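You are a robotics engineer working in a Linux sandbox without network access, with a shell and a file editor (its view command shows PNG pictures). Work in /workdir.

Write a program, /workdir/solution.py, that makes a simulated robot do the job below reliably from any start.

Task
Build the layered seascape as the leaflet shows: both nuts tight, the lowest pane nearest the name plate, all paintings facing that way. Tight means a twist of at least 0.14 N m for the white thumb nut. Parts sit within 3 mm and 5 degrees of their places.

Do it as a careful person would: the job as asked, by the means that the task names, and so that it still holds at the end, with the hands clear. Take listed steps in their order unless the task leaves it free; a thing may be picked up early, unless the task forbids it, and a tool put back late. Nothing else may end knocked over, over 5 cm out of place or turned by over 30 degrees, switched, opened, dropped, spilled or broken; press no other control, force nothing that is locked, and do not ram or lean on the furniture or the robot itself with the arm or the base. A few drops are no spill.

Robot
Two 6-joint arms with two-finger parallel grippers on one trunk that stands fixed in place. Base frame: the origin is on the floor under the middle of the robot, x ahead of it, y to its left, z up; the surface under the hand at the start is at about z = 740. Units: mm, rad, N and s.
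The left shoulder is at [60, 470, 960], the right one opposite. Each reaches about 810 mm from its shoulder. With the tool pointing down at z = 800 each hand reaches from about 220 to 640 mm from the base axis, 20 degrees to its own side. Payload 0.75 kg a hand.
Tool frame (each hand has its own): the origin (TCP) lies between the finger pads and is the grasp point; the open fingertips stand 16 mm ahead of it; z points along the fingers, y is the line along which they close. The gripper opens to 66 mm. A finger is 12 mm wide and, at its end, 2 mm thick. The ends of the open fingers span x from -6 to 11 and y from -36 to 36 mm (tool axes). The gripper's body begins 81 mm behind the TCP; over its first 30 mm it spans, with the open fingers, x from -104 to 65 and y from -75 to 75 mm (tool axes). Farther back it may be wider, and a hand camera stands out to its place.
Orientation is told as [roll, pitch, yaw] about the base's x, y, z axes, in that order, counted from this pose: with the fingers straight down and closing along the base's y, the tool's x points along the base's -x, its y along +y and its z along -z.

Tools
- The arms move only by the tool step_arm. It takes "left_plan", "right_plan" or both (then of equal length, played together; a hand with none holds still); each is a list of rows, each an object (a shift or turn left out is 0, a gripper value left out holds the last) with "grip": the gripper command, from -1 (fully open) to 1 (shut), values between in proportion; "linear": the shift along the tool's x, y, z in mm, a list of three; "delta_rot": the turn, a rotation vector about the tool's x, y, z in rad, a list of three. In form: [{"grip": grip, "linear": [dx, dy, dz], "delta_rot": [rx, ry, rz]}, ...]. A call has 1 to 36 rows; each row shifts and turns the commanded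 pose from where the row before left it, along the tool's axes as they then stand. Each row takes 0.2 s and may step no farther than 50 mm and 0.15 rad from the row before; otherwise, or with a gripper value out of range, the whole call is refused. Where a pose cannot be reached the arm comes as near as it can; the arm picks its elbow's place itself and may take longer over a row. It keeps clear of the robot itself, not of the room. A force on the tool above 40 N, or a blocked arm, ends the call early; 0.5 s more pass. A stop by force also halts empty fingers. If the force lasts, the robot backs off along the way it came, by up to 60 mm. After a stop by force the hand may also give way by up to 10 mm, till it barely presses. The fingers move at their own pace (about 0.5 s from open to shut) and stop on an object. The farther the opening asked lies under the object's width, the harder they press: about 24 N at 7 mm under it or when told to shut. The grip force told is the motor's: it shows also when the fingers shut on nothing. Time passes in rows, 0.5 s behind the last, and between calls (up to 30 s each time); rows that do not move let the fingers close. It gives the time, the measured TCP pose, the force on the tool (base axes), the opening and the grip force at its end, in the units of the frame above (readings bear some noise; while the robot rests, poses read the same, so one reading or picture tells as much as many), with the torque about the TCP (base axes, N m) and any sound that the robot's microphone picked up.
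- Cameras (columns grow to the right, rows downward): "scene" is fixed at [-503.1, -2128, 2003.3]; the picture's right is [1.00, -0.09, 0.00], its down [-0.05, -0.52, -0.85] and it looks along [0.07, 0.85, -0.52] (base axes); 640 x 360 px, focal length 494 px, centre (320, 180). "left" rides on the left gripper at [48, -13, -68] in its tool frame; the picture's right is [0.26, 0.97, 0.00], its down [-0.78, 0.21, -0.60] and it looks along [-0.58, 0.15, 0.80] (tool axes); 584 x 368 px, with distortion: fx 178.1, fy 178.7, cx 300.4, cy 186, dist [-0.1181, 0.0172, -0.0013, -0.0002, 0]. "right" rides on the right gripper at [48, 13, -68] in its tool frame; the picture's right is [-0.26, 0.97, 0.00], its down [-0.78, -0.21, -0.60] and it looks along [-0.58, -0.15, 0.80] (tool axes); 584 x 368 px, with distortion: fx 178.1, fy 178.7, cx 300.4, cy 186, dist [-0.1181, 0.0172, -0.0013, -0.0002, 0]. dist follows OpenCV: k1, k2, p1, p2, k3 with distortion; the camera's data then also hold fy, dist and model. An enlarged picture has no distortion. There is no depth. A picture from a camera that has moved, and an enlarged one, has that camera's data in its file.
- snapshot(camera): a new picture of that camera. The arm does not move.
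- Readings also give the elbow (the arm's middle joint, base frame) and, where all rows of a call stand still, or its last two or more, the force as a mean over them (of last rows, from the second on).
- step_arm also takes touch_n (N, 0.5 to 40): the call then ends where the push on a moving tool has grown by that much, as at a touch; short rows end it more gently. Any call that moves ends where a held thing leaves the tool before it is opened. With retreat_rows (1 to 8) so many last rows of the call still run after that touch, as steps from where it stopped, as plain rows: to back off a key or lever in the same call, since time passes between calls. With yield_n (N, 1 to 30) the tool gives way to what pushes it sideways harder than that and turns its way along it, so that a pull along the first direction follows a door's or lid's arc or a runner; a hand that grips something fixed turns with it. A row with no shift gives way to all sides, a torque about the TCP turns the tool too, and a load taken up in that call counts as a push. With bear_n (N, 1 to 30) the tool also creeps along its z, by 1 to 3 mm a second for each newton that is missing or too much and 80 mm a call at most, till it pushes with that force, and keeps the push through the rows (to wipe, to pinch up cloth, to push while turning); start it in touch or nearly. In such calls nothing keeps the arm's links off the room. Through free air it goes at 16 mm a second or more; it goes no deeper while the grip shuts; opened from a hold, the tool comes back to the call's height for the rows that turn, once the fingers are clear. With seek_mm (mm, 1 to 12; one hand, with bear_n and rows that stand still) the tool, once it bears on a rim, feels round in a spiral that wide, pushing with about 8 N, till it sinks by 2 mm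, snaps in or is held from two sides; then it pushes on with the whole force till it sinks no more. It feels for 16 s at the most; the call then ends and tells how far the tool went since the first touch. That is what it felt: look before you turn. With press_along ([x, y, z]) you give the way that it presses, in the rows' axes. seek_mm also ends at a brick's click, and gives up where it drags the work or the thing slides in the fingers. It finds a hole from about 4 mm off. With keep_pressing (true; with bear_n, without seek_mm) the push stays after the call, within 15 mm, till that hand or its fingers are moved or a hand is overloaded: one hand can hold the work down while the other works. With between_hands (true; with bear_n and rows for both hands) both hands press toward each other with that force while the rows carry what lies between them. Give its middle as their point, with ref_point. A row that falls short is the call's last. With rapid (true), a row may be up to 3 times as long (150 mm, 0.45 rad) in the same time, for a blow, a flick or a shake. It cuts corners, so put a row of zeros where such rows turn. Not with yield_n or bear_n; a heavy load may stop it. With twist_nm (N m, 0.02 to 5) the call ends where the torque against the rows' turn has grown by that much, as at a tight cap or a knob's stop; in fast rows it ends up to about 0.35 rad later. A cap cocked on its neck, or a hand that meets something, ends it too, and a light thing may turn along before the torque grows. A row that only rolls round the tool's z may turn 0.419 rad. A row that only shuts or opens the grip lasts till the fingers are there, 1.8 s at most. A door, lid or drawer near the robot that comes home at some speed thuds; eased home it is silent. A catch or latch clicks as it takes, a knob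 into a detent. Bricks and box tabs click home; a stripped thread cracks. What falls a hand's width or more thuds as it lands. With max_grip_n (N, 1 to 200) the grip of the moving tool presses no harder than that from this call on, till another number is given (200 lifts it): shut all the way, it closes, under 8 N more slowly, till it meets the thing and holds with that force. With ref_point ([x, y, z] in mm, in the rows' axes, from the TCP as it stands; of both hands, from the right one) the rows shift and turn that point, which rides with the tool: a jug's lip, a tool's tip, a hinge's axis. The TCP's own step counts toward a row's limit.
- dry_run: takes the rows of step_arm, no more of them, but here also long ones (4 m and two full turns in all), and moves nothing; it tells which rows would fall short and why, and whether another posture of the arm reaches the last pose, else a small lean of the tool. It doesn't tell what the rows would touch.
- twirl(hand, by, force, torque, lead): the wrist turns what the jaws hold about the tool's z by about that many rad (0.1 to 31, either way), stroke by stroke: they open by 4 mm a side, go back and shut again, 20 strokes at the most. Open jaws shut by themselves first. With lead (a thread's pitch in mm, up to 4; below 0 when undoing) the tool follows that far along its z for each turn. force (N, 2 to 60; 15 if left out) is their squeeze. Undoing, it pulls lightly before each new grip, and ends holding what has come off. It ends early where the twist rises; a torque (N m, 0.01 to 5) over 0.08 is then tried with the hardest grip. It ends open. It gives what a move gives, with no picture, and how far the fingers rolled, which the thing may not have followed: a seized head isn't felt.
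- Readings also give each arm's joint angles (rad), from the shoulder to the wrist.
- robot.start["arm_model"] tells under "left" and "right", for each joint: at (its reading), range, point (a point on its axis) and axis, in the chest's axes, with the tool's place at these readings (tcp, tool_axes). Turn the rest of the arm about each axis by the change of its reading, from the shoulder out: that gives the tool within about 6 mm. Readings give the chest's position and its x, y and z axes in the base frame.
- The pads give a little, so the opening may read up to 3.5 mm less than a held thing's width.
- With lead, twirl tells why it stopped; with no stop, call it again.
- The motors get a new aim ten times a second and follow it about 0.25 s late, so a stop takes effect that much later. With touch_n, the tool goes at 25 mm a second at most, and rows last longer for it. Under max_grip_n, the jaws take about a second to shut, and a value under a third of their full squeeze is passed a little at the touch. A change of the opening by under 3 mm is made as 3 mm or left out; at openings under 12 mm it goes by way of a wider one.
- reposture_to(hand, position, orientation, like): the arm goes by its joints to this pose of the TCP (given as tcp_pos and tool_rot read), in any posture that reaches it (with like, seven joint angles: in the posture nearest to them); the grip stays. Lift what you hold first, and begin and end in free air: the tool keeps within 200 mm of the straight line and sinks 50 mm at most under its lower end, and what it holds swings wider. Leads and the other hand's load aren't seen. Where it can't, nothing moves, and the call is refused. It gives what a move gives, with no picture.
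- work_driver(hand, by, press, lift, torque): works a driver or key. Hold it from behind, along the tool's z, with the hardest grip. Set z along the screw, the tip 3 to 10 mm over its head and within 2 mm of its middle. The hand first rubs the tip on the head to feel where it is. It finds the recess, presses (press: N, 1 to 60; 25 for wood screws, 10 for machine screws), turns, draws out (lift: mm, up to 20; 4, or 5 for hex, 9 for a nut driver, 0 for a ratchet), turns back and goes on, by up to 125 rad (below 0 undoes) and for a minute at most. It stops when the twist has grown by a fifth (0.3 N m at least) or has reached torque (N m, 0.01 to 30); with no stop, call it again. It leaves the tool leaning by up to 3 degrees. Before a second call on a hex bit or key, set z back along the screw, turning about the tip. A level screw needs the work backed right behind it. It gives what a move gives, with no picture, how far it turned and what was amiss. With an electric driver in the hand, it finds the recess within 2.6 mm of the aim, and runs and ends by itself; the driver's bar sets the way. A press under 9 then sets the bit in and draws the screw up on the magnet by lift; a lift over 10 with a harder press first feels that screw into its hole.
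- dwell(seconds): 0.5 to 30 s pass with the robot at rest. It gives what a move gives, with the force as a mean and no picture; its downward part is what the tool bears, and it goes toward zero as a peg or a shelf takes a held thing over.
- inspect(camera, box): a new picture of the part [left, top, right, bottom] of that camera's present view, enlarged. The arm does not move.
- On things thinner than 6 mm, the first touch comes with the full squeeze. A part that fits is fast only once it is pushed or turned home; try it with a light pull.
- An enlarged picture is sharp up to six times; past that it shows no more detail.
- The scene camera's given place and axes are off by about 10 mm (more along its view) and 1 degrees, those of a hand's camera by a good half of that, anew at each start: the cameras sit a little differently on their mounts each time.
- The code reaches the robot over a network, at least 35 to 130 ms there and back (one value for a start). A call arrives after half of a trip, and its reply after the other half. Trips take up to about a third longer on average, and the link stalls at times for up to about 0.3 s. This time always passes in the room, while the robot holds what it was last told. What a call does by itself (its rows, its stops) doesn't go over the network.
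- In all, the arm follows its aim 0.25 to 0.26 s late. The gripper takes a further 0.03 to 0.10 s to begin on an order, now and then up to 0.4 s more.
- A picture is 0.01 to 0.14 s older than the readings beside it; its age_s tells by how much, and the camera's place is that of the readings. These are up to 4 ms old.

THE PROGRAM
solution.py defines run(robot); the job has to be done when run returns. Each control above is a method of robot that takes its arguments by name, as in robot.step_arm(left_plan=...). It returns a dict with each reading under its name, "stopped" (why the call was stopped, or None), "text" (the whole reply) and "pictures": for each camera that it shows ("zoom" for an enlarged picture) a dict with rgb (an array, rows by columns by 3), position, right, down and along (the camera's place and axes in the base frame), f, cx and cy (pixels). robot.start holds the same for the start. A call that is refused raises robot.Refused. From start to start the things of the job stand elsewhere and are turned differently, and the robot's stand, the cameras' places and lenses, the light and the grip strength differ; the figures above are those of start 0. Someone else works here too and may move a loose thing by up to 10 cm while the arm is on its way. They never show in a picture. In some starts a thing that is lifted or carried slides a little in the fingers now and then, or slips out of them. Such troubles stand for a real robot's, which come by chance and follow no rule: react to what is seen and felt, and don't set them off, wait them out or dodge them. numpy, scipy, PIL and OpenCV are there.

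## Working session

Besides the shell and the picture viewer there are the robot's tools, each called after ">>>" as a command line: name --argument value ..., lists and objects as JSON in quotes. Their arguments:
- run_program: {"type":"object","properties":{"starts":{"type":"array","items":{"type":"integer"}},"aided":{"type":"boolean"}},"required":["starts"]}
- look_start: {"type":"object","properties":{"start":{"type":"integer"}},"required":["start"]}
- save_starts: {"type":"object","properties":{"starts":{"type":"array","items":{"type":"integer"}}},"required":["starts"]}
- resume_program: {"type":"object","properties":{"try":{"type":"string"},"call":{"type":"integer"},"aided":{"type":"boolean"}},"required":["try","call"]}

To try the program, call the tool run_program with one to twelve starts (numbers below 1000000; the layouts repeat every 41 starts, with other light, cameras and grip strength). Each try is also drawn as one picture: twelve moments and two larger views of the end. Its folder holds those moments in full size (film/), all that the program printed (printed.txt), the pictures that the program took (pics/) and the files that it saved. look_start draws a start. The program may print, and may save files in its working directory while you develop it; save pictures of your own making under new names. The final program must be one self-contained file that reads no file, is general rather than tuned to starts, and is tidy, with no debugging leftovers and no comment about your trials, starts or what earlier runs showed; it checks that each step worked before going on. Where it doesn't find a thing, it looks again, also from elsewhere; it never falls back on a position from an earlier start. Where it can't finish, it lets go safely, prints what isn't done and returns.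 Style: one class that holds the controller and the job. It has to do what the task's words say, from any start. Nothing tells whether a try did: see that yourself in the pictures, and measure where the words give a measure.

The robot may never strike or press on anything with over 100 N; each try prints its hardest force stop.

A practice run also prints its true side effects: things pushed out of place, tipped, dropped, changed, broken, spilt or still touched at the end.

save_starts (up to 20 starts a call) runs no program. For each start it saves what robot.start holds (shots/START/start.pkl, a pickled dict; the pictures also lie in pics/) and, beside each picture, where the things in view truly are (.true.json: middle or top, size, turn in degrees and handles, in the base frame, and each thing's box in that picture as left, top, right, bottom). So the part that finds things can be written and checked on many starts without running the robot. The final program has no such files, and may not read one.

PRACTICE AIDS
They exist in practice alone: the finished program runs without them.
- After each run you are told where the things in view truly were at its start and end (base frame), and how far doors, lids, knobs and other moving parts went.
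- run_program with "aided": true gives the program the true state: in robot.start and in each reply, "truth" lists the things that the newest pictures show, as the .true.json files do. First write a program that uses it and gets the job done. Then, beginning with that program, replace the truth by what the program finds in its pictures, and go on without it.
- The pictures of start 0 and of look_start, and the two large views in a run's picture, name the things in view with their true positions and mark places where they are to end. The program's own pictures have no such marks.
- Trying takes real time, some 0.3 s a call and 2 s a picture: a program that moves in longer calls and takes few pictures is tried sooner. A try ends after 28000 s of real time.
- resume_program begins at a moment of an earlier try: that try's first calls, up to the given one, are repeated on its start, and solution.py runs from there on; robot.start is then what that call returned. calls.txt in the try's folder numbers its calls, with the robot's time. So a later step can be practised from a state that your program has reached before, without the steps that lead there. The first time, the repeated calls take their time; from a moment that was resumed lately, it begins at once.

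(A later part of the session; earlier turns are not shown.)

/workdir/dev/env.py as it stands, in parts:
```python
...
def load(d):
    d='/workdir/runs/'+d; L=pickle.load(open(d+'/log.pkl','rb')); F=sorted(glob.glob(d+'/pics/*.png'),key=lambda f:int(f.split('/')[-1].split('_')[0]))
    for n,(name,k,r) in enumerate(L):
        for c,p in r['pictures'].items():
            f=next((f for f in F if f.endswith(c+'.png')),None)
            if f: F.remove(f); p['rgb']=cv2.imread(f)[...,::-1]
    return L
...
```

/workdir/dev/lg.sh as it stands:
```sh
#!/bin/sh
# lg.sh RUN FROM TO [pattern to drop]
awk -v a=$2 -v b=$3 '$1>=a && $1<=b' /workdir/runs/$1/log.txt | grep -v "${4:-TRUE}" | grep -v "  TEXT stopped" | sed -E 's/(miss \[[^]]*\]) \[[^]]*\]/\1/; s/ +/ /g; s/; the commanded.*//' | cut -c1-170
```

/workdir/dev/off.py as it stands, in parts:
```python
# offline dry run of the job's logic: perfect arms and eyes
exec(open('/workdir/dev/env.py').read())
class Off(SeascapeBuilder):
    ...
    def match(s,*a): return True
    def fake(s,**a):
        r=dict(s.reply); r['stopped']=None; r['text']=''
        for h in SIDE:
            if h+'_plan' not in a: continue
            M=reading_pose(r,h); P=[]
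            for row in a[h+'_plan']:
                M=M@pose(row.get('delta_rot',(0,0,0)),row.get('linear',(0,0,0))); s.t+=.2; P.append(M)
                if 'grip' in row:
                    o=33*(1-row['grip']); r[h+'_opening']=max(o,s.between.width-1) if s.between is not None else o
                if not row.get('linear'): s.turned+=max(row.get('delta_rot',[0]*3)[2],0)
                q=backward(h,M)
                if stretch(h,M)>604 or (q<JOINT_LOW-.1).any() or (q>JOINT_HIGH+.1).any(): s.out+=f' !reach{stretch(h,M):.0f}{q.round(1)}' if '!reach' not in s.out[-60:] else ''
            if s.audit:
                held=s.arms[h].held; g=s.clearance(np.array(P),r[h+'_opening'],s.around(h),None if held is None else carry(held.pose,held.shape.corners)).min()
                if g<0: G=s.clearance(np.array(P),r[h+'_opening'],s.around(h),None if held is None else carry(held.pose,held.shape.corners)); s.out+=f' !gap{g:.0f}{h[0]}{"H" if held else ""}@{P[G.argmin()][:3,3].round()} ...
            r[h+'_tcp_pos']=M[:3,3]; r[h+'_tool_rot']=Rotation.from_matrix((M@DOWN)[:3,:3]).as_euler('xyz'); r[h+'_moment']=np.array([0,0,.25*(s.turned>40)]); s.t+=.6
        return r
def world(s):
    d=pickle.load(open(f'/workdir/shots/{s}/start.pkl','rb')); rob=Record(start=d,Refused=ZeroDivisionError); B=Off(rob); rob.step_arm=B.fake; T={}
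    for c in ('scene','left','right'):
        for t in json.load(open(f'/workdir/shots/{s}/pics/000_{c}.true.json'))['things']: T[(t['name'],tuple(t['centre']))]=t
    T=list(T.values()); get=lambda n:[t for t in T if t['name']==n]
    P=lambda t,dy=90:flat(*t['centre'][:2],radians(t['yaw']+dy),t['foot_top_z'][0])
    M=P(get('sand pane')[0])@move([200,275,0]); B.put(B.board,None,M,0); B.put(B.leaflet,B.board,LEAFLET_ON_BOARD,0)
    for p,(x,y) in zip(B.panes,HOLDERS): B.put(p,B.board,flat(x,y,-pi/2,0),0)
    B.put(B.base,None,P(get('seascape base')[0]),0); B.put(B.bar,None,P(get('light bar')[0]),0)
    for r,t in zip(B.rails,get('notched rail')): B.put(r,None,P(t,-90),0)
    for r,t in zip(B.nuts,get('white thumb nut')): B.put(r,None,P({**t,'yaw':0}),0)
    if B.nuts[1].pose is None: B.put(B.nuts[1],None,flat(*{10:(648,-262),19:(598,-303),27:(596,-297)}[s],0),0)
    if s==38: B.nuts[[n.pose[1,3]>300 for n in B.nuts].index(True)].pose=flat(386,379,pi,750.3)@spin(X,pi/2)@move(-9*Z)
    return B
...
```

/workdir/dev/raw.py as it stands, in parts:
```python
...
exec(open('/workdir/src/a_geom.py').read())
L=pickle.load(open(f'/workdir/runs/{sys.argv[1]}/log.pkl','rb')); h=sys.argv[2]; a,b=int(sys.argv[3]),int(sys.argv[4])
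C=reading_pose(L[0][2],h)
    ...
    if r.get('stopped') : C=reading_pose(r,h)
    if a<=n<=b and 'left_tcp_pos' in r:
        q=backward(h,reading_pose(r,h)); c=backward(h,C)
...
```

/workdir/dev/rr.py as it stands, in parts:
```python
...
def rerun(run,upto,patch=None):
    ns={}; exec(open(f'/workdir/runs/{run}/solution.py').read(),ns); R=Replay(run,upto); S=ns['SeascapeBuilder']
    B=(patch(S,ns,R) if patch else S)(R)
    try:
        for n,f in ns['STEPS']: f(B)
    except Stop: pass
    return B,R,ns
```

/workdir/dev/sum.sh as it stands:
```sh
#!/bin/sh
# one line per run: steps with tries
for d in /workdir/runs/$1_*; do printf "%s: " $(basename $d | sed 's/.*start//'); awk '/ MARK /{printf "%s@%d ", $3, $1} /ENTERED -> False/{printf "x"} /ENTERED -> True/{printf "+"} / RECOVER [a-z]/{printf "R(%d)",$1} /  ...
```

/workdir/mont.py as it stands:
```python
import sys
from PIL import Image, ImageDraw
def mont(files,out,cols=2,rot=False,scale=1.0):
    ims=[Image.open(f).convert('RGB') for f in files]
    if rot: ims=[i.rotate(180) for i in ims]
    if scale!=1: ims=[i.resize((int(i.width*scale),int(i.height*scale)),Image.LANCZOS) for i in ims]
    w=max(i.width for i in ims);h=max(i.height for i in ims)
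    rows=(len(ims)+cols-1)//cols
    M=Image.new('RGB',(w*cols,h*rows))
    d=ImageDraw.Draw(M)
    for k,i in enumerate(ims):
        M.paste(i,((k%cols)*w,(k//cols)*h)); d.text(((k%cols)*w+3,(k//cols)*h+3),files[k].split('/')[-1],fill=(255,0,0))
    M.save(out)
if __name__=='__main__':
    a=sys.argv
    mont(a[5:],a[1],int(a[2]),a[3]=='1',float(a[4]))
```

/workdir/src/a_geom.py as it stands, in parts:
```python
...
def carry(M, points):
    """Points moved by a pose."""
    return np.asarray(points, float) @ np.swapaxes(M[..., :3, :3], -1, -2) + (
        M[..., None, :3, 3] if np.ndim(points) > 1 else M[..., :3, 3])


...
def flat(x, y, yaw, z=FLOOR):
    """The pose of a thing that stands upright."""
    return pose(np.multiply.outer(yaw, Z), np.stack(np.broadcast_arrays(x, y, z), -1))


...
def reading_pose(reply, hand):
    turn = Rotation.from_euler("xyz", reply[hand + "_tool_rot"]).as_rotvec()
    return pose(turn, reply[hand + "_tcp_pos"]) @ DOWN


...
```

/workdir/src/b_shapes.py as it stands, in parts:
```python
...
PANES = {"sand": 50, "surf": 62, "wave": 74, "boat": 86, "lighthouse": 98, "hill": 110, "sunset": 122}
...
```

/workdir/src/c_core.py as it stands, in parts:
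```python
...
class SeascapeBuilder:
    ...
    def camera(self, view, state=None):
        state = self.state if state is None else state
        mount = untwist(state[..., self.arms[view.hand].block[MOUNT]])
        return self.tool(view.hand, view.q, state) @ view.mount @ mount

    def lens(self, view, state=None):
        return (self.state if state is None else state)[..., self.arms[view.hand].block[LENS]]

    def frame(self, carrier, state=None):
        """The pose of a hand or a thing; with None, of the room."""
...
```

```bash
cd /workdir; sh dev/sum.sh 024
```

```text
123: found@47 +bar@70 d+x+rails@141 dnear@169 Lnu(173)t+n+nnuts@378 +sand@405 +surf@432 +wave@459 +boat@489 +lighthouse@516 +xxxxxxxxxdLhi(695)
125: found@48 +bar@71 ++rails@115 ddnear@159 +n+nnuts@308 +sand@334 +surf@361 S(370)R(370)Lwa(372)++wave@428 +boat@456 ++lighthouse@509 ++++hill@612 +sunset@638 
128: found@46 +bar@69 ++rails@113 dnear@153 +n+nnuts@300 +sand@326 +surf@353 +wave@380 +boat@409 +lighthouse@436 +hill@463 ++sunset@516 
132: found@46 +bar@67 ++rails@109 ddnear@151 +n+nnuts@318 +sand@345 x+surf@388 +wave@415 +boat@444 +lighthouse@471 ++hill@526 Lsu(529)t+sunset@557 
133: found@47 Lli(50)t+bar@83 ++rails@128 near@139 +n+nnuts@294 +sand@320 +surf@347 +wave@374 +boat@403 +lighthouse@431 +hill@459 Lsu(468)t
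137: found@47 +bar@70 d++rails@130 dnear@158 +n+nnuts@311 +sand@337 +surf@364 +wave@391 +boat@420 +lighthouse@447 ++hill@500 Lsu(503)t
141: found@47 +bar@71 Lra(75)td++rails@146 near@179 +n+nnuts@337 +sand@364 +surf@391 Lwa(395)t+wave@423 +boat@452 +Lli(488)txxxxxxxxxdLli(641)
142: found@46 +Lli(68)+bar@113 ++rails@156 Lnu(164)tdnear@207 +n+nnuts@373 +sand@399 +surf@426 x++wave@493 +boat@522 +lighthouse@549 ++hill@603 ++sunset@656 
147: found@46 +bar@68 d++rails@128 Lnu(131)tddnear@228 +n+nnuts@389 +sand@415 +surf@442 +wave@469 +boat@498 ++lighthouse@551 +hill@578 +sunset@606 
153: found@47 +bar@68 S(76)R(76)Lra(78)++rails@124 ddnear@154 +nLnu(234)t+nnuts@339 +sand@366 +surf@394 S(404)R(404)Lwa(406)+wave@435 +boat@464 +lighthouse@491 +++hill@570 Lsu(573)tS(583)R(583)Lsu(585)+sunset@615 
161: found@46 +bar@67 ++rails@111 dnear@138 +n+nnuts@315 +sand@343 +surf@371 +wave@398 +boat@427 ++lighthouse@480 +hill@507 Lsu(512)t+xx+sunset@609 
162: found@47 +bar@69 d+dS(133)R(133)Lra(135)+rails@159 ddnear@212 +n+nnuts@370 +sand@396 +surf@423 S(433)R(433)Lwa(435)Lwa(441)tLwa(446)tLwa(451)tLwa(456)tLwa(461)tLwa(466)tLwa(471)tLwa(476)tLwa(481)t
```

```bash
cd /workdir && sh dev/lg.sh 024_start133 459 475 'TRUE' | cut -c1-160 | head -40; echo; sh dev/lg.sh 024_start137 500 506 'TRUE' | cut -c1-160 | head -30
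```

```text
459 see base True 0.88/96/0.5 0.88/97/0.5 0.89/98/0.4 moved (-0.1,-0.0,-0.1|-0.0,0.0,-0.0) pose (423.8,5.3,749.8|-0.2,0.1,-4.5)
459 see base True 0.78/87/0.6 moved (-0.1,0.2,-0.3|0.0,0.0,-0.0) pose (423.8,5.3,749.8|-0.2,0.1,-4.5)
459 see hill pane True 0.78/94/1.1 0.79/94/0.7 0.80/94/0.4 moved (-0.4,-0.0,0.0|0.1,-0.1,-0.0) pose (44.0,0.3,31.0|-0.0,-0.2,-90.0)
459 see hill pane True 0.76/75/0.3 moved (0.0,-0.0,0.0|0.0,0.0,0.0) pose (43.9,0.3,31.0|-0.0,-0.2,-90.0)
459 REVIEW -> None
459 MOUNT -> None
459 MARK hill t 798.4
459 MOUNT sunset pane
459 STAGE sunset pane
459 PLAN sunset pane ('left', 0, 5.5, 21.0, '(-8.1,0.0,114.0|-61.6,0.0,169.1)')
459 STAGE -> ..
459 PICK sunset pane
459 TAKE_HOLD sunset pane
460 travel right True [ 300. -330. 1000.] miss [-0.55 1.74 2.65]
462 travel left True [645.28 319.71 898.82] miss [ 2.35 -0.81 3.86]
463 see board True 0.86/119/1.7 moved (1.9,-0.3,0.6|-0.0,-0.0,0.2) pose (594.0,17.2,750.1|-0.1,-0.1,-0.9)
463 see sunset pane True 0.33/51/2.6 0.33/51/2.0 0.72/26/1.5 moved (0.7,1.0,0.1|-4.0,-0.0,-0.0) pose (48.0,294.3,0.1|-3.2,3.1,-90.0)
464 glide left True miss [-8. -0.5 18.95] F [-4.9, 0.7, 10.8] op 20.9 
465 glide left True miss [-4.95 -0.12 23.09] F [-1.3, 0.8, 8.5] op 20.9 
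466 glide left True miss [-3.1 -0.53 28.61] F [-2.0, 0.2, 6.8] op 20.9 
467 grip left 21.0 -> 20.9 0.1
468 glide left True miss [ 2.86 -1.23 2.13] F [34.0, -1.2, 1.2] op 20.9 
468 LOCATE sunset pane
469 travel left True [ 566.73 350.5 1024.52] miss [ 5.17 -0.45 0.1 ]
470 see board True 0.85/246/1.1 0.85/246/0.8 0.85/246/0.4 moved (-0.3,-1.2,1.0|-0.1,0.0,0.0) pose (594.0,17.1,750.1|-0.1,-0.1,-0.9)
470 see sunset pane True 0.72/47/1.8 0.72/47/1.0 0.78/46/0.8 moved (-0.1,-1.5,-1.5|-0.3,0.3,0.1) pose (46.7,294.4,-1.0|-3.1,3.6,-89.9)
470 LOCATE -> None
470 TAKE_HOLD -> False
470 PICK -> False
470 STAGE sunset pane
470 PLAN sunset pane False
470 Traceback (most recent call last):

500 see base True 0.83/486/0.8 0.84/486/0.6 0.84/485/0.4 moved (0.1,-0.0,0.1|-0.0,-0.0,0.0) pose (431.3,28.4,749.8|-0.1,-0.0,-1.1)
500 see base True 0.74/138/0.8 moved (-0.1,-0.3,-0.3|-0.0,0.0,0.0) pose (431.3,28.3,749.8|-0.1,-0.0,-1.1)
500 see hill pane True 0.63/111/1.1 0.70/111/1.4 0.71/112/0.6 moved (0.1,-0.4,-2.2|-1.1,-0.9,-0.1) pose (43.6,-0.1,28.8|-1.5,0.2,-90.1)
500 see hill pane True 0.53/93/2.8 moved (0.4,0.2,1.1|1.0,0.3,0.1) pose (43.9,-0.6,29.8|-0.6,-0.3,-90.1)
500 REVIEW -> None
500 MOUNT -> None
500 MARK hill t 849.6
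500 MOUNT sunset pane
500 STAGE sunset pane
500 PLAN sunset pane ('left', 0, 5.1, 21.0, '(-8.1,0.0,114.0|-61.6,0.0,169.1)')
500 STAGE -> ..
500 PICK sunset pane
500 TAKE_HOLD sunset pane
502 travel left True [644.62 326.12 899.38] miss [-0.61 1.18 0.84]
503 see board True 0.51/119/2.1 moved (1.2,-1.6,0.3|-0.2,0.0,0.1) pose (595.8,23.3,750.0|0.1,-0.1,-0.4)
503 see sunset pane False 0.42/62/1.9 0.42/62/1.4 0.50/92/1.8 moved (0.0,0.0,0.0|-0.0,-0.0,0.0) pose (47.0,295.0,0.0|0.0,0.0,-90.0)
503 LOCATE sunset pane
504 travel left True [ 560.5 361.13 1025.77] miss [ 0.36 -0.54 1.22]
505 see board True 0.80/238/0.9 0.81/235/0.7 0.81/235/0.4 moved (0.3,-0.4,0.8|-0.0,-0.1,-0.1) pose (595.8,23.3,750.0|0.1,-0.1,-0.5)
505 see sunset pane True 0.59/48/1.7 0.70/49/1.7 0.76/48/0.9 moved (0.0,0.2,-1.0|-3.9,0.0,0.2) pose (47.2,295.0,-0.9|-3.0,3.1,-89.8)
505 LOCATE -> None
505 TAKE_HOLD -> False
505 PICK -> False
505 STAGE sunset pane
505 PLAN sunset pane False
505 Traceback (most recent call last):
```

```bash
cd /workdir && sh dev/lg.sh 024_start128 463 517 'TRUE\|see base' | cut -c1-160 | head -60
```

```text
463 see hill pane True 0.80/94/0.6 0.78/96/1.5 0.80/96/0.6 moved (-0.1,0.0,0.0|0.0,-0.1,0.1) pose (44.0,0.1,31.0|-0.0,-0.1,-89.9)
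463 see hill pane True 0.72/70/0.5 moved (0.0,0.1,-0.1|-0.0,0.0,0.1) pose (44.0,0.1,31.0|-0.1,-0.1,-89.9)
463 REVIEW -> None
463 MOUNT -> None
463 MARK hill t 826.6
463 MOUNT sunset pane
463 STAGE sunset pane
463 PLAN sunset pane ('left', 0, 4.8, 21.0, '(-8.1,0.0,114.0|-61.6,0.0,169.1)')
463 STAGE -> ..
463 PICK sunset pane
463 TAKE_HOLD sunset pane
464 travel right True [ 300. -330. 1000.] miss [-3.61 1.83 -0.12]
466 travel left True [646.49 319.59 899.16] miss [-1.53 1.51 -2.67]
467 see board True 0.83/133/1.6 moved (1.7,-0.7,1.4|-0.2,-0.0,0.2) pose (604.7,15.7,750.1|0.0,-0.0,0.9)
467 see sunset pane True 0.56/90/3.3 0.60/92/2.8 0.56/93/1.0 moved (0.1,-0.7,-0.0|-2.1,-0.0,-0.2) pose (46.6,295.0,0.0|-1.6,1.6,-90.2)
468 glide left True miss [ 0.23 1. -1.26] F [7.1, 0.0, 3.9] op 20.8 
469 glide left True miss [ 0.47 -0.4 0.64] F [-5.0, 0.3, 4.1] op 20.8 
470 glide left True miss [-0.29 -0.63 -1.32] F [6.7, -1.5, 3.3] op 20.8 
471 grip left 0 -> 4.4 33.3
471 TAKE_HOLD -> True
472 glide left True miss [-0.41 0.98 -2.12] F [-0.4, -0.8, -8.5] op 4.4 in base (206.5,292.2,33.5|-2.6,1.9,-87.1)
472 PICK -> True
472 INSERT left
473 travel left True [492.91 25.31 936.5 ] miss [-0.05 1.26 1.51]
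473 POST_WATCHER left
474 travel right True [360.83 -14.16 970.4 ] miss [ 2.66 -0.94 1.44]
474 POST_WATCHER -> None
476 see sunset pane True 0.64/78/1.0 0.70/73/2.2 0.69/76/1.5 moved (-1.0,-0.1,-5.2|-0.0,0.8,-0.0) pose (-70.7,-0.0,93.1|-168.5,-0.0,-63.2)
476 see sunset pane True 0.60/62/2.2 moved (-0.1,-0.0,1.1|0.1,0.0,0.0) pose (-70.0,-0.0,92.2|-168.4,-0.0,-63.2)
477 glide left True miss [ 0.18 0.66 -1.22] F [1.1, -1.0, 3.2] op 4.4 in base (65.6,5.6,64.1|4.7,5.1,-89.8)
479 see sunset pane True 0.69/76/0.6 0.69/77/0.3 0.69/77/0.2 moved (0.1,-0.0,-0.3|-0.0,-0.1,-0.0) pose (-70.2,-0.0,92.5|-168.4,-0.0,-63.2)
479 see sunset pane True 0.71/61/1.9 moved (0.0,0.0,0.6|0.1,0.0,0.0) pose (-69.8,-0.1,92.1|-168.4,-0.1,-63.2)
480 glide left True miss [-0.42 0.54 0.05] F [3.1, -1.9, 4.2] op 4.4 in base (65.2,5.4,58.3|4.7,5.0,-89.8)
482 glide left True miss [ 1.35 3.47 -4.79] F [-21.6, 16.4, -2.9] op 4.4 in base (66.6,1.7,42.5|4.9,5.4,-89.8)
484 glide left True miss [ 0.91 -0.46 -1.69] F [2.7, -2.3, 4.3] op 4.4 in base (67.2,-1.2,30.3|0.0,-0.2,-89.8)
484 ENTERED left
486 see sunset pane True 0.56/62/1.2 0.71/58/1.5 0.68/69/1.5 moved (-3.1,-0.1,-2.8|-0.0,1.3,0.0) pose (-73.7,-0.1,92.0|-167.6,-0.0,-65.1)
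486 see sunset pane True 0.72/55/2.5 moved (0.2,-0.1,1.2|0.1,-0.0,-0.2) pose (-72.7,0.0,91.2|-167.6,-0.3,-65.0)
486 ENTERED -> True
486 INSERT -> True
486 RELEASE left sunset pane base
487 grip left 21.0 -> 21.2 0.0
488 glide left True miss [ 1.06 0.23 -0.1 ] F [0.4, -1.1, -7.6] op 21.2 
488 RELEASE -> None
488 REVIEW left sunset pane
490 see sunset pane True 0.58/84/1.7 0.71/73/1.8 0.77/73/1.3 moved (-0.1,0.3,0.6|-3.2,-1.4,0.4) pose (66.3,0.1,31.5|-3.6,1.4,-89.6)
490 see sunset pane True 0.54/89/1.2 moved (0.0,-0.4,0.7|0.4,0.1,-0.0) pose (66.1,0.0,32.2|-3.2,1.2,-89.6)
490 REVIEW -> None
490 STAGE sunset pane
490 PLAN sunset pane ('left', 0, 3.2, 21.0, '(-7.3,0.0,115.0|-49.6,0.0,173.0)')
490 STAGE -> ..
490 PICK sunset pane
490 TAKE_HOLD sunset pane
491 travel right True [ 300. -330. 1000.] miss [ 0.62 -0.39 -0.83]
493 travel left True [499.04 35.09 931.79] miss [0.34 1.48 0.72]
494 see sunset pane True 0.40/88/1.8 0.41/88/1.3 0.69/87/2.8 moved (0.6,-0.6,-0.1|2.5,0.1,-0.0) pose (65.5,-0.5,32.2|-1.1,-0.7,-89.6)
495 glide left True miss [-0.4 -1.3 0.85] F [3.4, -2.2, 4.3] op 21.2 
496 glide left True miss [-0.08 -0.87 1.13] F [2.6, -2.7, 6.0] op 21.2 
497 glide left True miss [ 0.42 -0.79 0.46] F [3.0, -2.3, 5.4] op 21.2 
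498 grip left 0 -> 4.4 32.7
```

```bash
cd /workdir && for s in 133 137 162 125 132; do echo "$s: $(grep 'TRUE sunset' runs/024_start$s/log.txt | awk '{printf "%s:%s%s%s ", $1,$5,$6,$7}' | cut -c1-400)"; done; for s in 147 153 125 137 132; do echo "hill $s: $(grep 'TRUE hill' runs/024_start$s/log.txt | awk '{printf "%s:%s%s%s ", $1,$5,$6,$7}' | sed 's/\.0//g' | tail -c 520)"; done; grep 'TRUE sunset' runs/024_start133/log.txt | tail -1
```

```text
133: 6:[652.0,312.0,811.0] 83:[652.0,312.0,811.0] 149:[653.0,312.0,811.0] 159:[653.0,312.0,811.0] 186:[654.0,312.0,811.0] 189:[654.0,312.0,811.0] 
137: 6:[640.0,320.0,811.0] 70:[640.0,320.0,811.0] 176:[641.0,320.0,811.0] 183:[641.0,320.0,811.0] 206:[642.0,320.0,811.0] 213:[642.0,320.0,811.0] 
162: 6:[651.0,320.0,811.0] 66:[651.0,320.0,811.0] 156:[652.0,320.0,811.0] 180:[652.0,320.0,811.0] 230:[653.0,320.0,811.0] 233:[653.0,320.0,811.0] 
125: 6:[594.0,338.0,811.0] 71:[594.0,338.0,811.0] 90:[595.0,338.0,811.0] 184:[595.0,338.0,811.0] 194:[596.0,338.0,811.0] 218:[596.0,338.0,811.0] 240:[597.0,338.0,811.0] 623:[484.0,31.0,880.0] 626:[483.0,29.0,871.0] 633:[486.0,25.0,844.0] 637:[485.0,25.0,842.0] 
132: 6:[593.0,438.0,811.0] 77:[593.0,438.0,811.0] 151:[594.0,438.0,811.0] 193:[594.0,438.0,811.0] 207:[595.0,438.0,811.0] 231:[595.0,438.0,811.0] 242:[596.0,438.0,811.0] 542:[460.0,138.0,882.0] 545:[461.0,137.0,878.0] 552:[462.0,134.0,846.0] 553:[462.0,134.0,846.0] 556:[463.0,134.0,842.0] 
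hill 147: 6:[630,-265,805] 563:[475,28,871] 566:[478,27,871] 567:[478,26,871] 573:[479,27,838] 577:[479,28,836] 605:[476,28,836] 
hill 153: 6:[530,-315,805] 504:[481,-15,878] 507:[483,-15,870] 514:[484,-12,836] 518:[487,-13,836] 530:[486,-14,879] 533:[484,-13,866] 540:[485,-12,837] 544:[482,-11,836] 555:[485,-13,879] 558:[483,-14,868] 565:[485,-12,837] 569:[485,-12,836] 614:[482,-12,836] 
hill 125: 6:[573,-252,805] 90:[573,-253,805] 521:[464,24,875] 524:[463,24,867] 531:[464,27,836] 535:[461,27,836] 547:[465,30,878] 550:[464,29,866] 557:[464,28,837] 561:[465,27,836] 572:[464,28,872] 575:[464,28,869] 576:[464,28,869] 582:[464,27,837] 586:[466,27,836] 597:[464,28,859] 600:[464,28,868] 601:[464,28,868] 607:[464,26,836] 
hill 137: 6:[618,-270,805] 459:[471,27,876] 462:[471,27,868] 463:[471,27,868] 469:[473,27,838] 473:[470,28,836] 485:[472,30,876] 488:[472,30,869] 495:[472,29,837] 499:[472,28,836] 
hill 132: 6:[592,-153,805] 484:[440,136,875] 487:[439,132,866] 494:[439,133,836] 498:[439,133,836] 511:[439,135,872] 514:[440,134,871] 521:[439,134,837] 
189     TRUE sunset pane [654.0, 312.0, 811.0] yaw -91.0 z [750.0, 872.0] tilt=5
```

```bash
cd /workdir && cat dev/raw.py | head -20; cat > /tmp/rel.py <<'EOF'
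exec(open('/workdir/dev/env.py').read())
import glob,re
for run in sorted(glob.glob('/workdir/runs/024_*')):
    log=pickle.load(open(run+'/log.pkl','rb')); txt=open(run+'/log.txt').read().split('\n')
    for i,l in enumerate(txt):
        m=re.match(r'\s*(\d+) RELEASE (\w+) (lighthouse|hill|sunset) pane base',l)
        if not m: continue
        n=int(m[1]); h=m[2]; name=m[3]+' pane'
        def tr(k,nm):
            for t in log[k][2].get('truth') or []:
                if t['name']==nm: return t
        ks=[k for k in range(n-5,min(n+6,len(log))) if h+'_tcp_pos' in log[k][2]]
        g=[k for k in ks if k>=n-1 and log[k][2][h+'_opening']>15][0]; b=[k for k in ks if k<g][-1]
        base=[tr(k,'seascape base') for k in range(b,g+4) if tr(k,'seascape base')][-1]; Bm=flat(*base['centre'][:2],radians(base['yaw']+90),0)
        x0=(list(PANES).index(m[3])-3)*22
        off=[round(carry(inv(Bm),tr(k,name)['centre'])[0]-x0,1) if k<len(log) and tr(k,name) else None for k in range(b,g+4)]
        P=[reading_pose(log[k][2],h) for k in (b,g,g+1)]
        est=[l2 for l2 in txt[i-6:i] if 'in base' in l2 or 'see '+name in l2]
        gl=[l2 for l2 in txt[i-14:i] if 'in base' in l2][-1]
        print(run[-3:],m[3][:4],h[0],'off',off,'open move',((inv(Bm)@P[1]-inv(Bm)@P[0])[:3,3]).round(1),'lift',((inv(Bm)@P[2]-inv(Bm)@P[1])[:3,3]).round(1),gl.split('in base')[1], 'tilt',round(degrees(np.arccos(-P[0][2,2]))))
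EOF
python3 /tmp/rel.py 2>&1 | sed 's/np.float64//g; s/[()]//g' | cut -c1-170
```

```text
import pickle,sys,numpy as np
np.set_printoptions(suppress=True,linewidth=200,precision=3)
exec(open('/workdir/src/a_geom.py').read())
L=pickle.load(open(f'/workdir/runs/{sys.argv[1]}/log.pkl','rb')); h=sys.argv[2]; a,b=int(sys.argv[3]),int(sys.argv[4])
C=reading_pose(L[0][2],h)
for n,(name,k,r) in enumerate(L):
    if name=='reposture_to' and k['hand']==h: C=pose(Rotation.from_euler('xyz',k['orientation']).as_rotvec(),k['position'])@DOWN
    if name=='step_arm' and h+'_plan' in k:
        for row in k[h+'_plan']: C=C@pose(row.get('delta_rot',(0,0,0)),row.get('linear',(0,0,0)))
    if r.get('stopped') : C=reading_pose(r,h)
    if a<=n<=b and 'left_tcp_pos' in r:
        q=backward(h,reading_pose(r,h)); c=backward(h,C)
        print(n,name,len(k.get(h+'_plan',[])),'t',r['t'],'pos',np.array(r[h+'_tcp_pos']),'cmd',C[:3,3].round(1),'q',q,'c-q',((c-q)*1000).round(0),'F',r[h+'_wrist_force'])
123 ligh l off [0.1, 0.1, 0.1, 0.1, 0.1, 0.1, 0.1] open move [ 0.4 -0.2 -0.5] lift [-0.6 -0.6 37.1]  21.7,0.2,31.2|-0.1,0.1,-90.1 tilt 17
123 hill r off [0.3, 0.3, 0.3, 0.2, 0.2, 0.2, 0.2] open move [0.7 1.6 0.3] lift [-2.3  0.5 36.4]  43.2,-1.3,31.7|-0.4,-0.1,-89.9 tilt 33
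123 hill r off [3.0, 3.0, 3.0, 3.0, 3.0] open move [-0.2  0.2  0.1] lift [ 1.2  0.6 40.9]  46.7,7.0,37.8|10.0,-9.3,-89.6 tilt 32
125 ligh l off [0.0, 0.0, 0.0, -1.9, -1.9, -1.9, -1.9] open move [ 0.3  0.2 -0.5] lift [-0.7 -0.5 37.1]  21.6,0.9,32.7|-0.1,-0.0,-90.1 tilt 15
125 ligh l off [0.1, 0.1, 0.1, 0.1, 0.1, 0.1, 0.1] open move [-0.9  0.8 -2.1] lift [ 1.1 -1.  37.3]  22.5,-0.1,32.5|0.1,-0.2,-89.9 tilt 8
125 hill r off [0.1, 0.1, 0.1, -2.9, -2.9, -2.9, -2.9] open move [-1.2 -0.4 -1.9] lift [-0.1  2.  40. ]  44.3,0.3,31.3|0.0,-0.1,-89.8 tilt 32
125 hill l off [0.0, 0.0, 0.0, 1.1, 1.1, 1.1, 1.1] open move [ 0.7  0.1 -2.8] lift [ 0.5 -1.1 39.5]  43.7,1.6,32.4|-0.0,0.3,-90.0 tilt 15
125 hill l off [0.1, 0.1, 0.1, 2.1, 2.1, 2.1, 2.1] open move [-0.1 -1.1 -1.3] lift [ 0.7 -0.5 38.2]  44.4,1.1,32.6|0.2,-0.0,-90.0 tilt 23
125 hill l off [0.2, 0.2, 0.2, 0.2, 0.2, 0.2, 0.2] open move [-1.2  0.3 -1.8] lift [-0.5 -0.7 39.1]  45.9,-0.5,33.5|-0.2,-0.6,-89.9 tilt 23
125 suns l off [0.2, 0.2, 0.2, -0.8, -0.8, -0.8, -0.8] open move [-0.4 -0.7 -0.7] lift [ 0.1 -1.  36.6]  67.5,0.3,32.8|0.4,-0.3,-89.9 tilt 31
128 ligh l off [-0.0, -0.0, -0.0, 0.0, 0.0, 0.0, 0.0] open move [ 0.9 -1.   0. ] lift [-1.5  1.9 35.6]  22.2,1.4,33.5|-0.1,-0.1,-90.1 tilt 20
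128 hill r off [0.1, 0.1, 0.1, 0.0, 0.0, 0.0, 0.0] open move [ 0.1  0.  -0.4] lift [-0.9 -0.2 39.8]  43.8,-2.6,33.4|-0.4,-0.1,-90.0 tilt 33
128 suns l off [1.1, 1.1, 1.1, 0.0, 0.0, 0.0, 0.0] open move [-0.1 -0.1 -1. ] lift [ 0.2  0.6 34.8]  67.2,-1.2,30.3|0.0,-0.2,-89.8 tilt 45
128 suns l off [0.1, 1.1, 1.1, 0.0, 0.0, 0.0, 0.0] open move [ 0.4 -1.5  0. ] lift [-1.1  1.2 39. ]  66.0,1.7,33.5|-0.2,0.4,-90.2 tilt 36
132 ligh l off [0.0, 0.0, 0.0, 0.0, 0.0, 0.0, 0.0] open move [ 0.   0.1 -0.7] lift [ 0.7 -2.  37.6]  21.9,0.1,31.4|0.1,0.1,-90.1 tilt 11
132 hill r off [0.0, 0.0, 0.0, 0.0, 0.0, 0.0, 0.0] open move [1.2 0.9 0.8] lift [-0.4  0.1 39.1]  43.0,-1.6,31.6|-0.3,0.1,-89.6 tilt 51
132 hill l off [0.1, 0.1, 0.1, 0.0, 0.0, 0.0, 0.0] open move [-0.6 -0.6 -0.5] lift [-0.6 -1.2 36.7]  43.7,1.5,33.0|-0.2,-0.0,-90.1 tilt 4
132 suns l off [1.1, 1.1, 1.1, 2.1, 2.1, 2.1, 2.1] open move [-0.  -0.7 -0.3] lift [-1.4  0.  36.9]  67.8,-0.1,34.7|0.0,-0.5,-89.8 tilt 12
133 ligh l off [0.1, 0.1, 0.1, 0.1, 0.1, 0.1, 0.1] open move [ 0.   0.  -0.1] lift [-0.7 -0.  31.7]  22.5,1.3,36.1|-0.2,-0.2,-90.0 tilt 25
133 hill r off [-0.8, -0.8, -0.8, -0.8, -0.8, -0.8, -0.8] open move [ 0.2  0.  -0.1] lift [-1.   0.1 37.4]  43.4,-1.8,32.3|-0.3,-0.1,-89.8 tilt 31
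137 ligh l off [1.0, 1.0, 1.0, 1.0, 1.0, 1.0, 1.0] open move [-0.8 -0.9 -0.1] lift [-1.  -0.5 36.8]  22.7,1.7,32.3|0.0,-0.1,-90.2 tilt 20
137 hill r off [1.0, 1.0, 1.0, -2.0, -2.0, -2.0, -2.0] open move [-0.1  0.2 -0.2] lift [-0.8  1.1 37.6]  44.9,-1.5,33.3|0.2,-0.1,-89.9 tilt 41
137 hill l off [-0.0, -0.0, -0.0, 0.0, 0.0, 0.0, 0.0] open move [ 0.3 -0.5 -0.4] lift [-0.6 -0.  37.4]  44.6,1.8,32.1|-0.0,0.3,-89.8 tilt 18
141 ligh l off [-0.2, -0.2, -0.2, -2.1, -2.1, -2.1, -2.1] open move [-0.2 -0.2 -0.7] lift [ 0.  -0.3 37.1]  21.9,0.1,34.4|0.1,-0.2,-90.2 tilt 29
141 ligh l off [3.0, 2.7, 2.7, 2.7, 2.7] open move [ -2.9  -0.2 -17.9] lift [ 2.9 -0.2 38.8]  25.6,0.7,37.9|12.6,-7.7,-88.7 tilt 11
142 ligh l off [1.0, 1.0, 1.0, 1.0, 1.0, 1.0, 1.0] open move [ 0.4 -0.2 -0.4] lift [-0.9 -0.7 36.6]  22.5,1.0,32.2|0.2,0.0,-90.2 tilt 23
142 hill r off [1.1, 1.1, 1.1, 3.0, 3.0, 3.0, 3.0] open move [-1.3 -0.2 -3.6] lift [ 1.3  0.9 37.8]  45.7,0.2,32.5|0.2,0.0,-90.1 tilt 17
142 hill r off [2.0, 2.0, 2.0, 1.0, 1.0, 1.0, 1.0] open move [-1.1  2.4 -0.2] lift [ 0.4  0.5 38. ]  46.8,-0.0,34.8|0.4,-0.2,-90.1 tilt 24
142 suns l off [1.1, 1.1, 1.1, 1.1, 1.1, 1.1, 1.1] open move [-0.3 -0.4 -0.1] lift [-0.9 -0.2 39.1]  66.4,0.9,32.8|0.1,-0.1,-90.1 tilt 32
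142 suns r off [1.1, 1.1, 1.1, 1.1, 0.1, 0.1, 0.1] open move [-0.1  0.3 -0.5] lift [ 0.3  0.5 39.8]  66.7,-0.9,32.0|0.1,-0.1,-90.0 tilt 24
147 ligh l off [0.2, 0.2, 0.2, 0.2, 0.2, 0.2, 0.2] open move [ 0.1  0.4 -0.3] lift [-0.3 -1.5 37.8]  23.0,0.6,34.4|0.1,-0.3,-89.8 tilt 17
147 ligh l off [0.1, 0.1, 0.1, 0.1, 0.1, 0.1, 0.1] open move [ 0.9 -0.2  0.2] lift [-0.5  0.1 37.1]  22.9,0.8,32.5|0.2,-0.1,-90.1 tilt 16
147 hill r off [0.1, 0.1, 0.1, 0.2, 0.2, 0.2, 0.2] open move [-1.2  1.9  0.3] lift [-1.   0.5 35.5]  45.0,-1.7,32.7|0.1,-0.2,-90.1 tilt 42
147 suns l off [-0.7, -0.7, -0.7, -0.7, 0.3, 0.3, 0.3] open move [-0.8  0.3 -0.3] lift [ 0.8  0.6 40.1]  65.4,-1.1,30.6|0.1,-0.2,-90.1 tilt 41
153 ligh l off [0.1, 0.1, 0.1, 0.1, 0.1, 0.1, 0.1] open move [-0.3  0.1 -0.6] lift [-0.1 -2.5 40.3]  22.6,0.8,32.3|0.3,0.0,-90.0 tilt 32
153 hill r off [-0.7, -0.7, -0.7, 2.4, 2.4, 2.4, 2.4] open move [-0.1  0.4  0.1] lift [-0.6  0.5 36.9]  43.5,-0.7,31.0|-0.2,-0.1,-89.8 tilt 24
153 hill r off [0.3, 0.3, 0.3, -2.8, -2.8, -2.8, -2.8] open move [-0.1  0.2 -0.2] lift [-1.4  0.8 38.8]  44.1,-0.7,32.6|0.1,0.1,-90.0 tilt 24
153 hill r off [0.3, 0.3, 0.3, 0.3, 0.3, 0.3, 0.3] open move [ 0.1 -0.1 -2.3] lift [ 0.  -0.4 38.2]  43.9,-0.9,33.1|-0.1,0.2,-90.0 tilt 24
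153 suns l off [0.5, 0.5, 0.5, -0.5, -0.5, -0.5, -0.5] open move [-0.3 -0.4  0.1] lift [ 0.1 -1.2 36.4]  67.0,0.7,32.3|-0.1,-0.1,-90.0 tilt 48
161 ligh l off [1.0, 1.0, 1.0, 1.0, 1.0, 1.0, 1.0] open move [-1.5  0.3 -3.5] lift [ 1.1 -1.8 35.6]  24.3,1.9,34.5|-0.1,-0.1,-90.0 tilt 8
161 ligh l off [0.0, 0.0, 0.0, 0.1, 0.1, 0.1, 0.1] open move [-0.2 -2.3 -0.2] lift [-1.   0.3 36.2]  21.8,1.8,33.9|-0.1,0.2,-90.0 tilt 8
161 hill r off [0.3, 0.3, 0.3, 0.2, 0.2, 0.2, 0.2] open move [-0.8 -0.3 -1. ] lift [-1.1  1.8 37.5]  44.3,-0.4,31.8|0.2,-0.2,-90.0 tilt 26
161 suns l off [0.2, 0.2, 0.2, 0.3, 0.3, 0.3, 0.3] open move [-0.7  0.   0.7] lift [-0.4 -1.1 35.2]  66.7,-0.6,34.1|0.0,-0.2,-89.9 tilt 24
161 suns l off [2.7, 2.4, 2.4, 2.4, 2.4] open move [1.2 0.4 2.9] lift [-7.3  7.7 36.5]  67.4,-11.7,37.1|-9.9,-8.9,-89.5 tilt 3
161 suns l off [0.3, 0.3, 0.3, -1.7, -1.7, -1.7, -1.7] open move [-0.1 -1.1  0.3] lift [-4.2  0.7 44.3]  66.3,0.9,34.1|0.2,-0.0,-89.9 tilt 7
```

```bash
cd /workdir && cat dev/rr.py; cat dev/env.py; python3 mont.py /tmp/m.png 2 0 0.6 runs/024_start133/ov463.jpg runs/024_start133/ov470.jpg runs/024_start137/ov503.jpg runs/024_start137/ov505.jpg
```

```text
# re-run the logic of a try's own solution.py on its logged replies
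exec(open('/workdir/dev/rp.py').read())
def rerun(run,upto,patch=None):
    ns={}; exec(open(f'/workdir/runs/{run}/solution.py').read(),ns); R=Replay(run,upto); S=ns['SeascapeBuilder']
    B=(patch(S,ns,R) if patch else S)(R)
    try:
        for n,f in ns['STEPS']: f(B)
    except Stop: pass
    return B,R,ns
import glob,pickle,time,json,sys,os
exec(''.join(open(f).read() for f in sorted(glob.glob('/workdir/src/[a-y]_*.py'))))
np.set_printoptions(suppress=True,linewidth=190,precision=2)
def overlay(view,items,scale=1.5,blockers=()):
    im=cv2.resize(view.image.clip(0,255).astype(np.uint8),None,fx=scale,fy=scale,interpolation=cv2.INTER_CUBIC)
    for it in items:
        shape,M,lens=it[:3]; e=visible_edges(view,shape,M,lens,it[3] if len(it)>3 else blockers)
        if e is None: continue
        for a in (e.pixels+.5)*scale-.5: cv2.circle(im,tuple(int(round(v*4)) for v in a),3,(255,0,255),-1,cv2.LINE_AA,2)
    return im
def sheet(ims,name='/tmp/m.png',cols=2):
    h=max(i.shape[0] for i in ims);w=max(i.shape[1] for i in ims)
    ims=[np.pad(i,((0,h-i.shape[0]),(0,w-i.shape[1]),(0,0))) for i in ims]; ims+=[ims[0]*0]*(-len(ims)%cols)
    cv2.imwrite(name,np.vstack([np.hstack(ims[i:i+cols]) for i in range(0,len(ims),cols)])[...,::-1])
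def label(im,t): cv2.putText(im,str(t),(4,16),0,.5,(255,0,0),1,cv2.LINE_AA); return im
def pp(M):
    t=twist(M); return f"({t[3]:.1f},{t[4]:.1f},{t[5]:.1f}|{degrees(t[0]):.1f},{degrees(t[1]):.1f},{degrees(t[2]):.1f})"
def load(d):
    d='/workdir/runs/'+d; L=pickle.load(open(d+'/log.pkl','rb')); F=sorted(glob.glob(d+'/pics/*.png'),key=lambda f:int(f.split('/')[-1].split('_')[0]))
    for n,(name,k,r) in enumerate(L):
        for c,p in r['pictures'].items():
            f=next((f for f in F if f.endswith(c+'.png')),None)
            if f: F.remove(f); p['rgb']=cv2.imread(f)[...,::-1]
    return L
def truths(L):
    T={}
    for n,k,r in L:
        for t in r.get('truth') or []: T[(t['name'],tuple(t['centre']))]=t
    return list(T.values())
def views_of(L):
    B=SeascapeBuilder(Record(start=L[0][2])); V=[]
    for n,(name,k,r) in enumerate(L):
        if 'left_tcp_pos' in r:
            B.reply=r
            for h,a in B.arms.items(): a.q=backward(h,reading_pose(r,h))
        for c,p in r['pictures'].items():
            if c!='scene' and k.get('camera')!='scene': v=B.view_of(k.get('camera',c),p); v.n=n; V.append(v)
    return B,V
```

View /tmp/m.png

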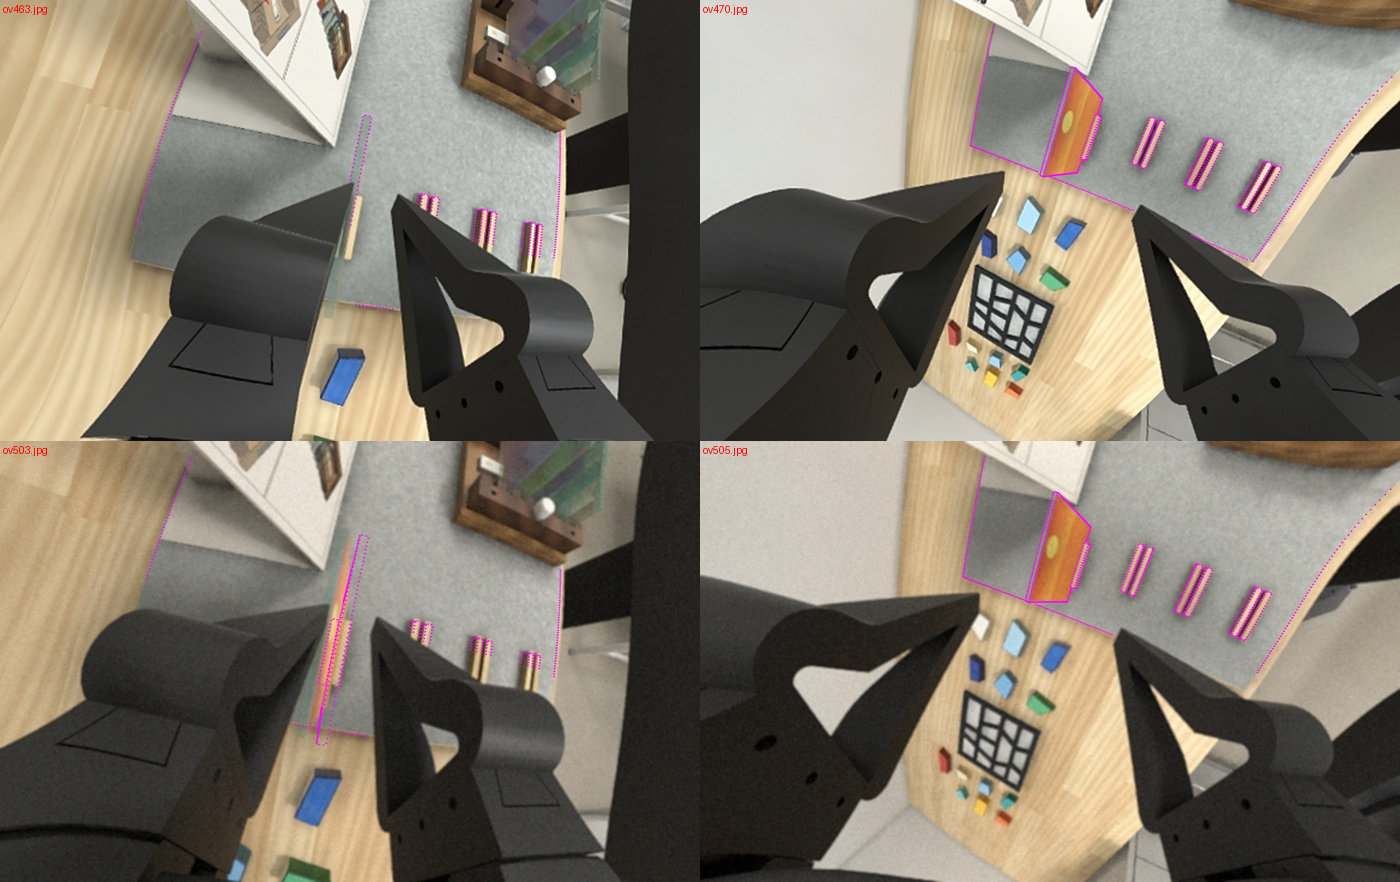

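```bash
cd /workdir && for s in 123 132 142 147 161; do echo "== $s"; awk '/ REVIEW (left|right) .* pane/{on=1; buf=""} on&&/see .* pane/{buf=buf"\n"$0} /REVIEW -> /{if(on){last=buf}; on=0} /STAGE .* pane/{if(prev ~ /REVIEW ->|LOCATE ->/) print last} {prev=$0}' runs/024_start$s/log.txt | sed -E 's/ +/ /g' | cut -c1-150; done; python3 mont.py /tmp/m.png 2 0 0.6 runs/024_start128/ov489.jpg runs/024_start128/ov490.jpg
```

```text
== 123

544 see hill pane True 0.49/94/1.2 0.52/94/1.2 0.71/87/1.9 moved (-0.9,-4.6,-8.7|10.2,-1.2,-0.8) pose (39.4,0.9,22.3|7.1,-9.0,-90.6)
544 see hill pane True 0.58/66/2.7 moved (-0.4,4.1,-0.8|1.4,0.4,0.5) pose (43.4,1.3,22.3|8.4,-9.8,-89.9)
== 132

499 see hill pane True 0.71/98/1.9 0.77/99/1.4 0.78/99/0.5 moved (-0.1,0.1,2.6|-1.4,0.2,0.0) pose (44.1,0.1,33.6|-1.0,1.3,-90.0)
499 see hill pane True 0.78/82/2.1 moved (-0.5,-0.7,1.1|0.6,-0.1,0.3) pose (43.6,0.4,34.7|-0.5,0.8,-89.7)
== 142

467 see wave pane True 0.44/92/0.8 0.77/91/1.9 0.78/90/0.7 moved (0.7,0.5,0.5|-1.6,2.6,0.4) pose (-21.5,-0.6,31.4|0.8,3.3,-89.6)
467 see wave pane True 0.79/94/3.4 moved (-0.3,-0.5,1.7|1.6,-0.3,-0.2) pose (-21.9,-0.5,33.1|1.8,1.8,-89.8)

577 see hill pane True 0.46/107/2.6 0.63/99/2.7 0.74/96/1.8 moved (-0.1,0.4,4.1|-3.6,0.1,-0.4) pose (44.4,0.1,35.0|-2.7,3.0,-90.3)
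577 see hill pane True 0.58/93/2.4 moved (-0.2,-0.3,1.8|1.2,-0.3,0.4) pose (44.4,0.3,36.7|-2.0,1.9,-90.0)

630 see sunset pane True 0.60/105/2.2 0.65/104/1.9 0.70/102/1.0 moved (-1.1,-0.9,-2.2|1.2,0.5,0.3) pose (65.1,1.0,28.9|1.4,-0.6,-89.7)
630 see sunset pane True 0.62/78/1.8 moved (-0.2,1.1,-2.2|-0.9,-0.3,-0.3) pose (66.1,1.2,26.8|0.5,-0.1,-90.0)
== 147

525 see lighthouse pane True 0.54/122/2.8 0.83/118/1.4 0.85/115/1.4 moved (-0.0,0.7,2.1|-0.1,-0.7,0.4) pose (22.7,0.0,33.1|-0.7,-0.5,-89.6)
525 see lighthouse pane True 0.81/84/1.6 moved (0.2,-0.9,0.6|-0.0,-0.1,-0.3) pose (21.9,-0.2,33.7|-0.9,-0.6,-89.8)
== 161

454 see lighthouse pane True 0.34/105/2.9 0.62/104/1.7 0.75/91/2.4 moved (0.2,0.6,1.9|-1.2,-2.0,0.1) pose (22.6,-0.2,32.8|-2.5,-0.6,-89.9)
454 see lighthouse pane True 0.71/85/1.8 moved (0.2,-0.2,0.7|0.7,-0.1,-0.2) pose (22.6,-0.4,33.6|-2.0,-1.2,-90.0)

540 see sunset pane True 0.61/89/1.5 0.73/88/1.4 0.77/86/1.2 moved (-0.8,-0.3,-0.9|2.4,0.1,-0.0) pose (65.7,0.7,30.1|2.0,-1.8,-90.0)
540 see sunset pane True 0.65/75/2.4 moved (-0.3,0.1,-3.3|-2.0,-0.0,0.1) pose (65.9,1.0,26.8|0.4,-0.2,-90.0)

584 see sunset pane None - - - moved (0.0,-0.0,0.0|-0.0,0.0,-0.0) pose (66.0,0.0,31.0|0.0,0.0,-90.0)
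584 see sunset pane True 0.42/97/1.7 0.52/59/1.9 0.67/85/1.4 moved (2.2,1.9,1.9|0.3,-4.3,-2.3) pose (67.9,-2.2,32.9|-3.1,-3.7,-92.2)
```

View /tmp/m.png

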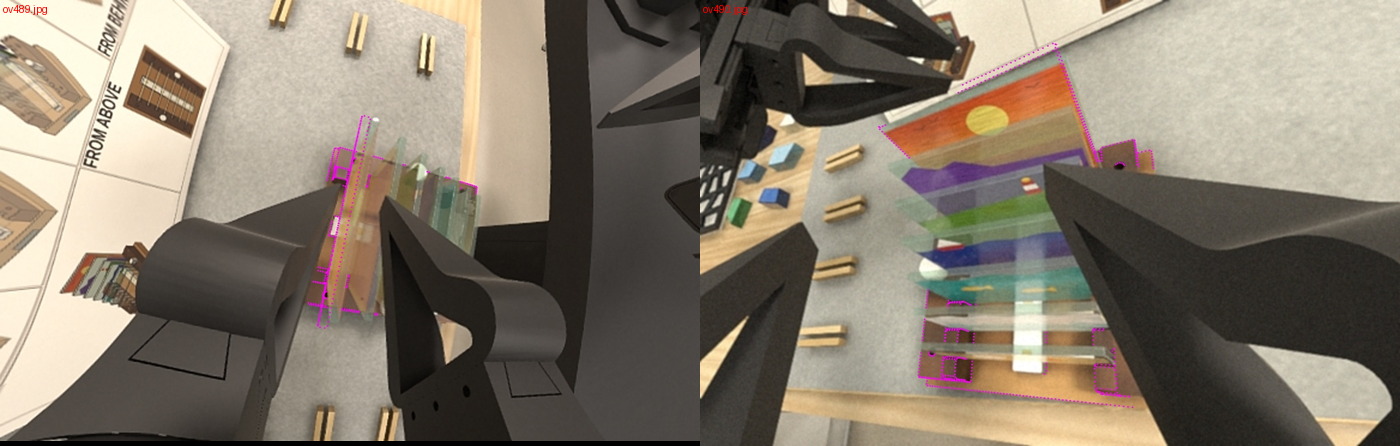

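```bash
cd /workdir && cat dev/rp.py | head -30; cat > /tmp/rect.py <<'EOF'
exec(open('/workdir/dev/rr.py').read())
run=sys.argv[1]; out=[]
def patch(S,ns,R):
    class T(S):
        def see(s,view,thing,motion=None):
            o=super().see(view,thing,motion)
            if thing.kind=='pane' and o:
                C=ns['inv'](s.camera(view))@s.frame(thing)
                out.append((thing.name,R.n if hasattr(R,'n') else 0,isinstance(thing.carrier,str),C,s.lens(view),view.image.astype(np.uint8),view.focal,view.centre,view.dist))
            return o
    return T
t0=time.time(); B,R,ns=rerun(run,10000,patch); print(len(out),time.time()-t0)
pickle.dump(out,open(f'/tmp/panes_{run}.pkl','wb'))
EOF
export OMP_NUM_THREADS=1; (timeout 570 python3 /tmp/rect.py 024_start128 > /tmp/o1.txt 2>&1 & timeout 570 python3 /tmp/rect.py 024_start132 > /tmp/o2.txt 2>&1; wait); tail -3 /tmp/o1.txt /tmp/o2.txt
```

```text
# replay of a logged run: replies and pictures in the logged order, whatever is asked
exec(open('/workdir/dev/env.py').read())
import glob
class Stop(BaseException): pass
class Replay:
    Refused=ZeroDivisionError
    def __init__(s,run,upto=1e9):
        s.L=pickle.load(open(f'/workdir/runs/{run}/log.pkl','rb')); s.n=0; s.upto=upto; st=int(run.split('start')[1])
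        s.files=sorted(glob.glob(f'/workdir/runs/{run}/pics/*.png')); s.dir=f'/workdir/runs/{run}/pics'
        s.pics=[(f,json.load(open(f[:-3]+'json'))) for f in s.files]; s.k=0
        s.start=s.fill(s.L[0][2])
    def fill(s,r):
        r=dict(r); out={}
        for c,p in r['pictures'].items():
            for f,j in s.pics:
                if f.endswith(c+'.png') and np.allclose(j['position'],p['position'],atol=.06) and abs(j['f']-p['f'])<.06 and abs(j['cx']-p['cx'])<.06: out[c]={**p,'rgb':cv2.imread(f)[...,::-1]}; break
            else: out[c]={**p,'rgb':np.zeros((368,584,3),np.uint8)}
        r['pictures']=out; return r
    def __getattr__(s,name):
        def f(**k):
            if s.n>=min(s.upto,len(s.L)-1): raise Stop
            s.n+=1; assert s.L[s.n][0]==name,(s.n,name,s.L[s.n][0]); return s.fill(s.L[s.n][2])
        return f
def replay(run,upto):
    "steps through the log without the program's logic; gives builder and the views taken"
    R=Replay(run); B=SeascapeBuilder(R); views=[]
    for n in range(1,upto+1):
        name,k,_=R.L[n]; r=B.call(name)
        if name in('snapshot','inspect'): v=B.view_of(k['camera'],list(r['pictures'].values())[0]); v.n=n; views.append(v)
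    return B,viewstail: option used in invalid context -- 3
```

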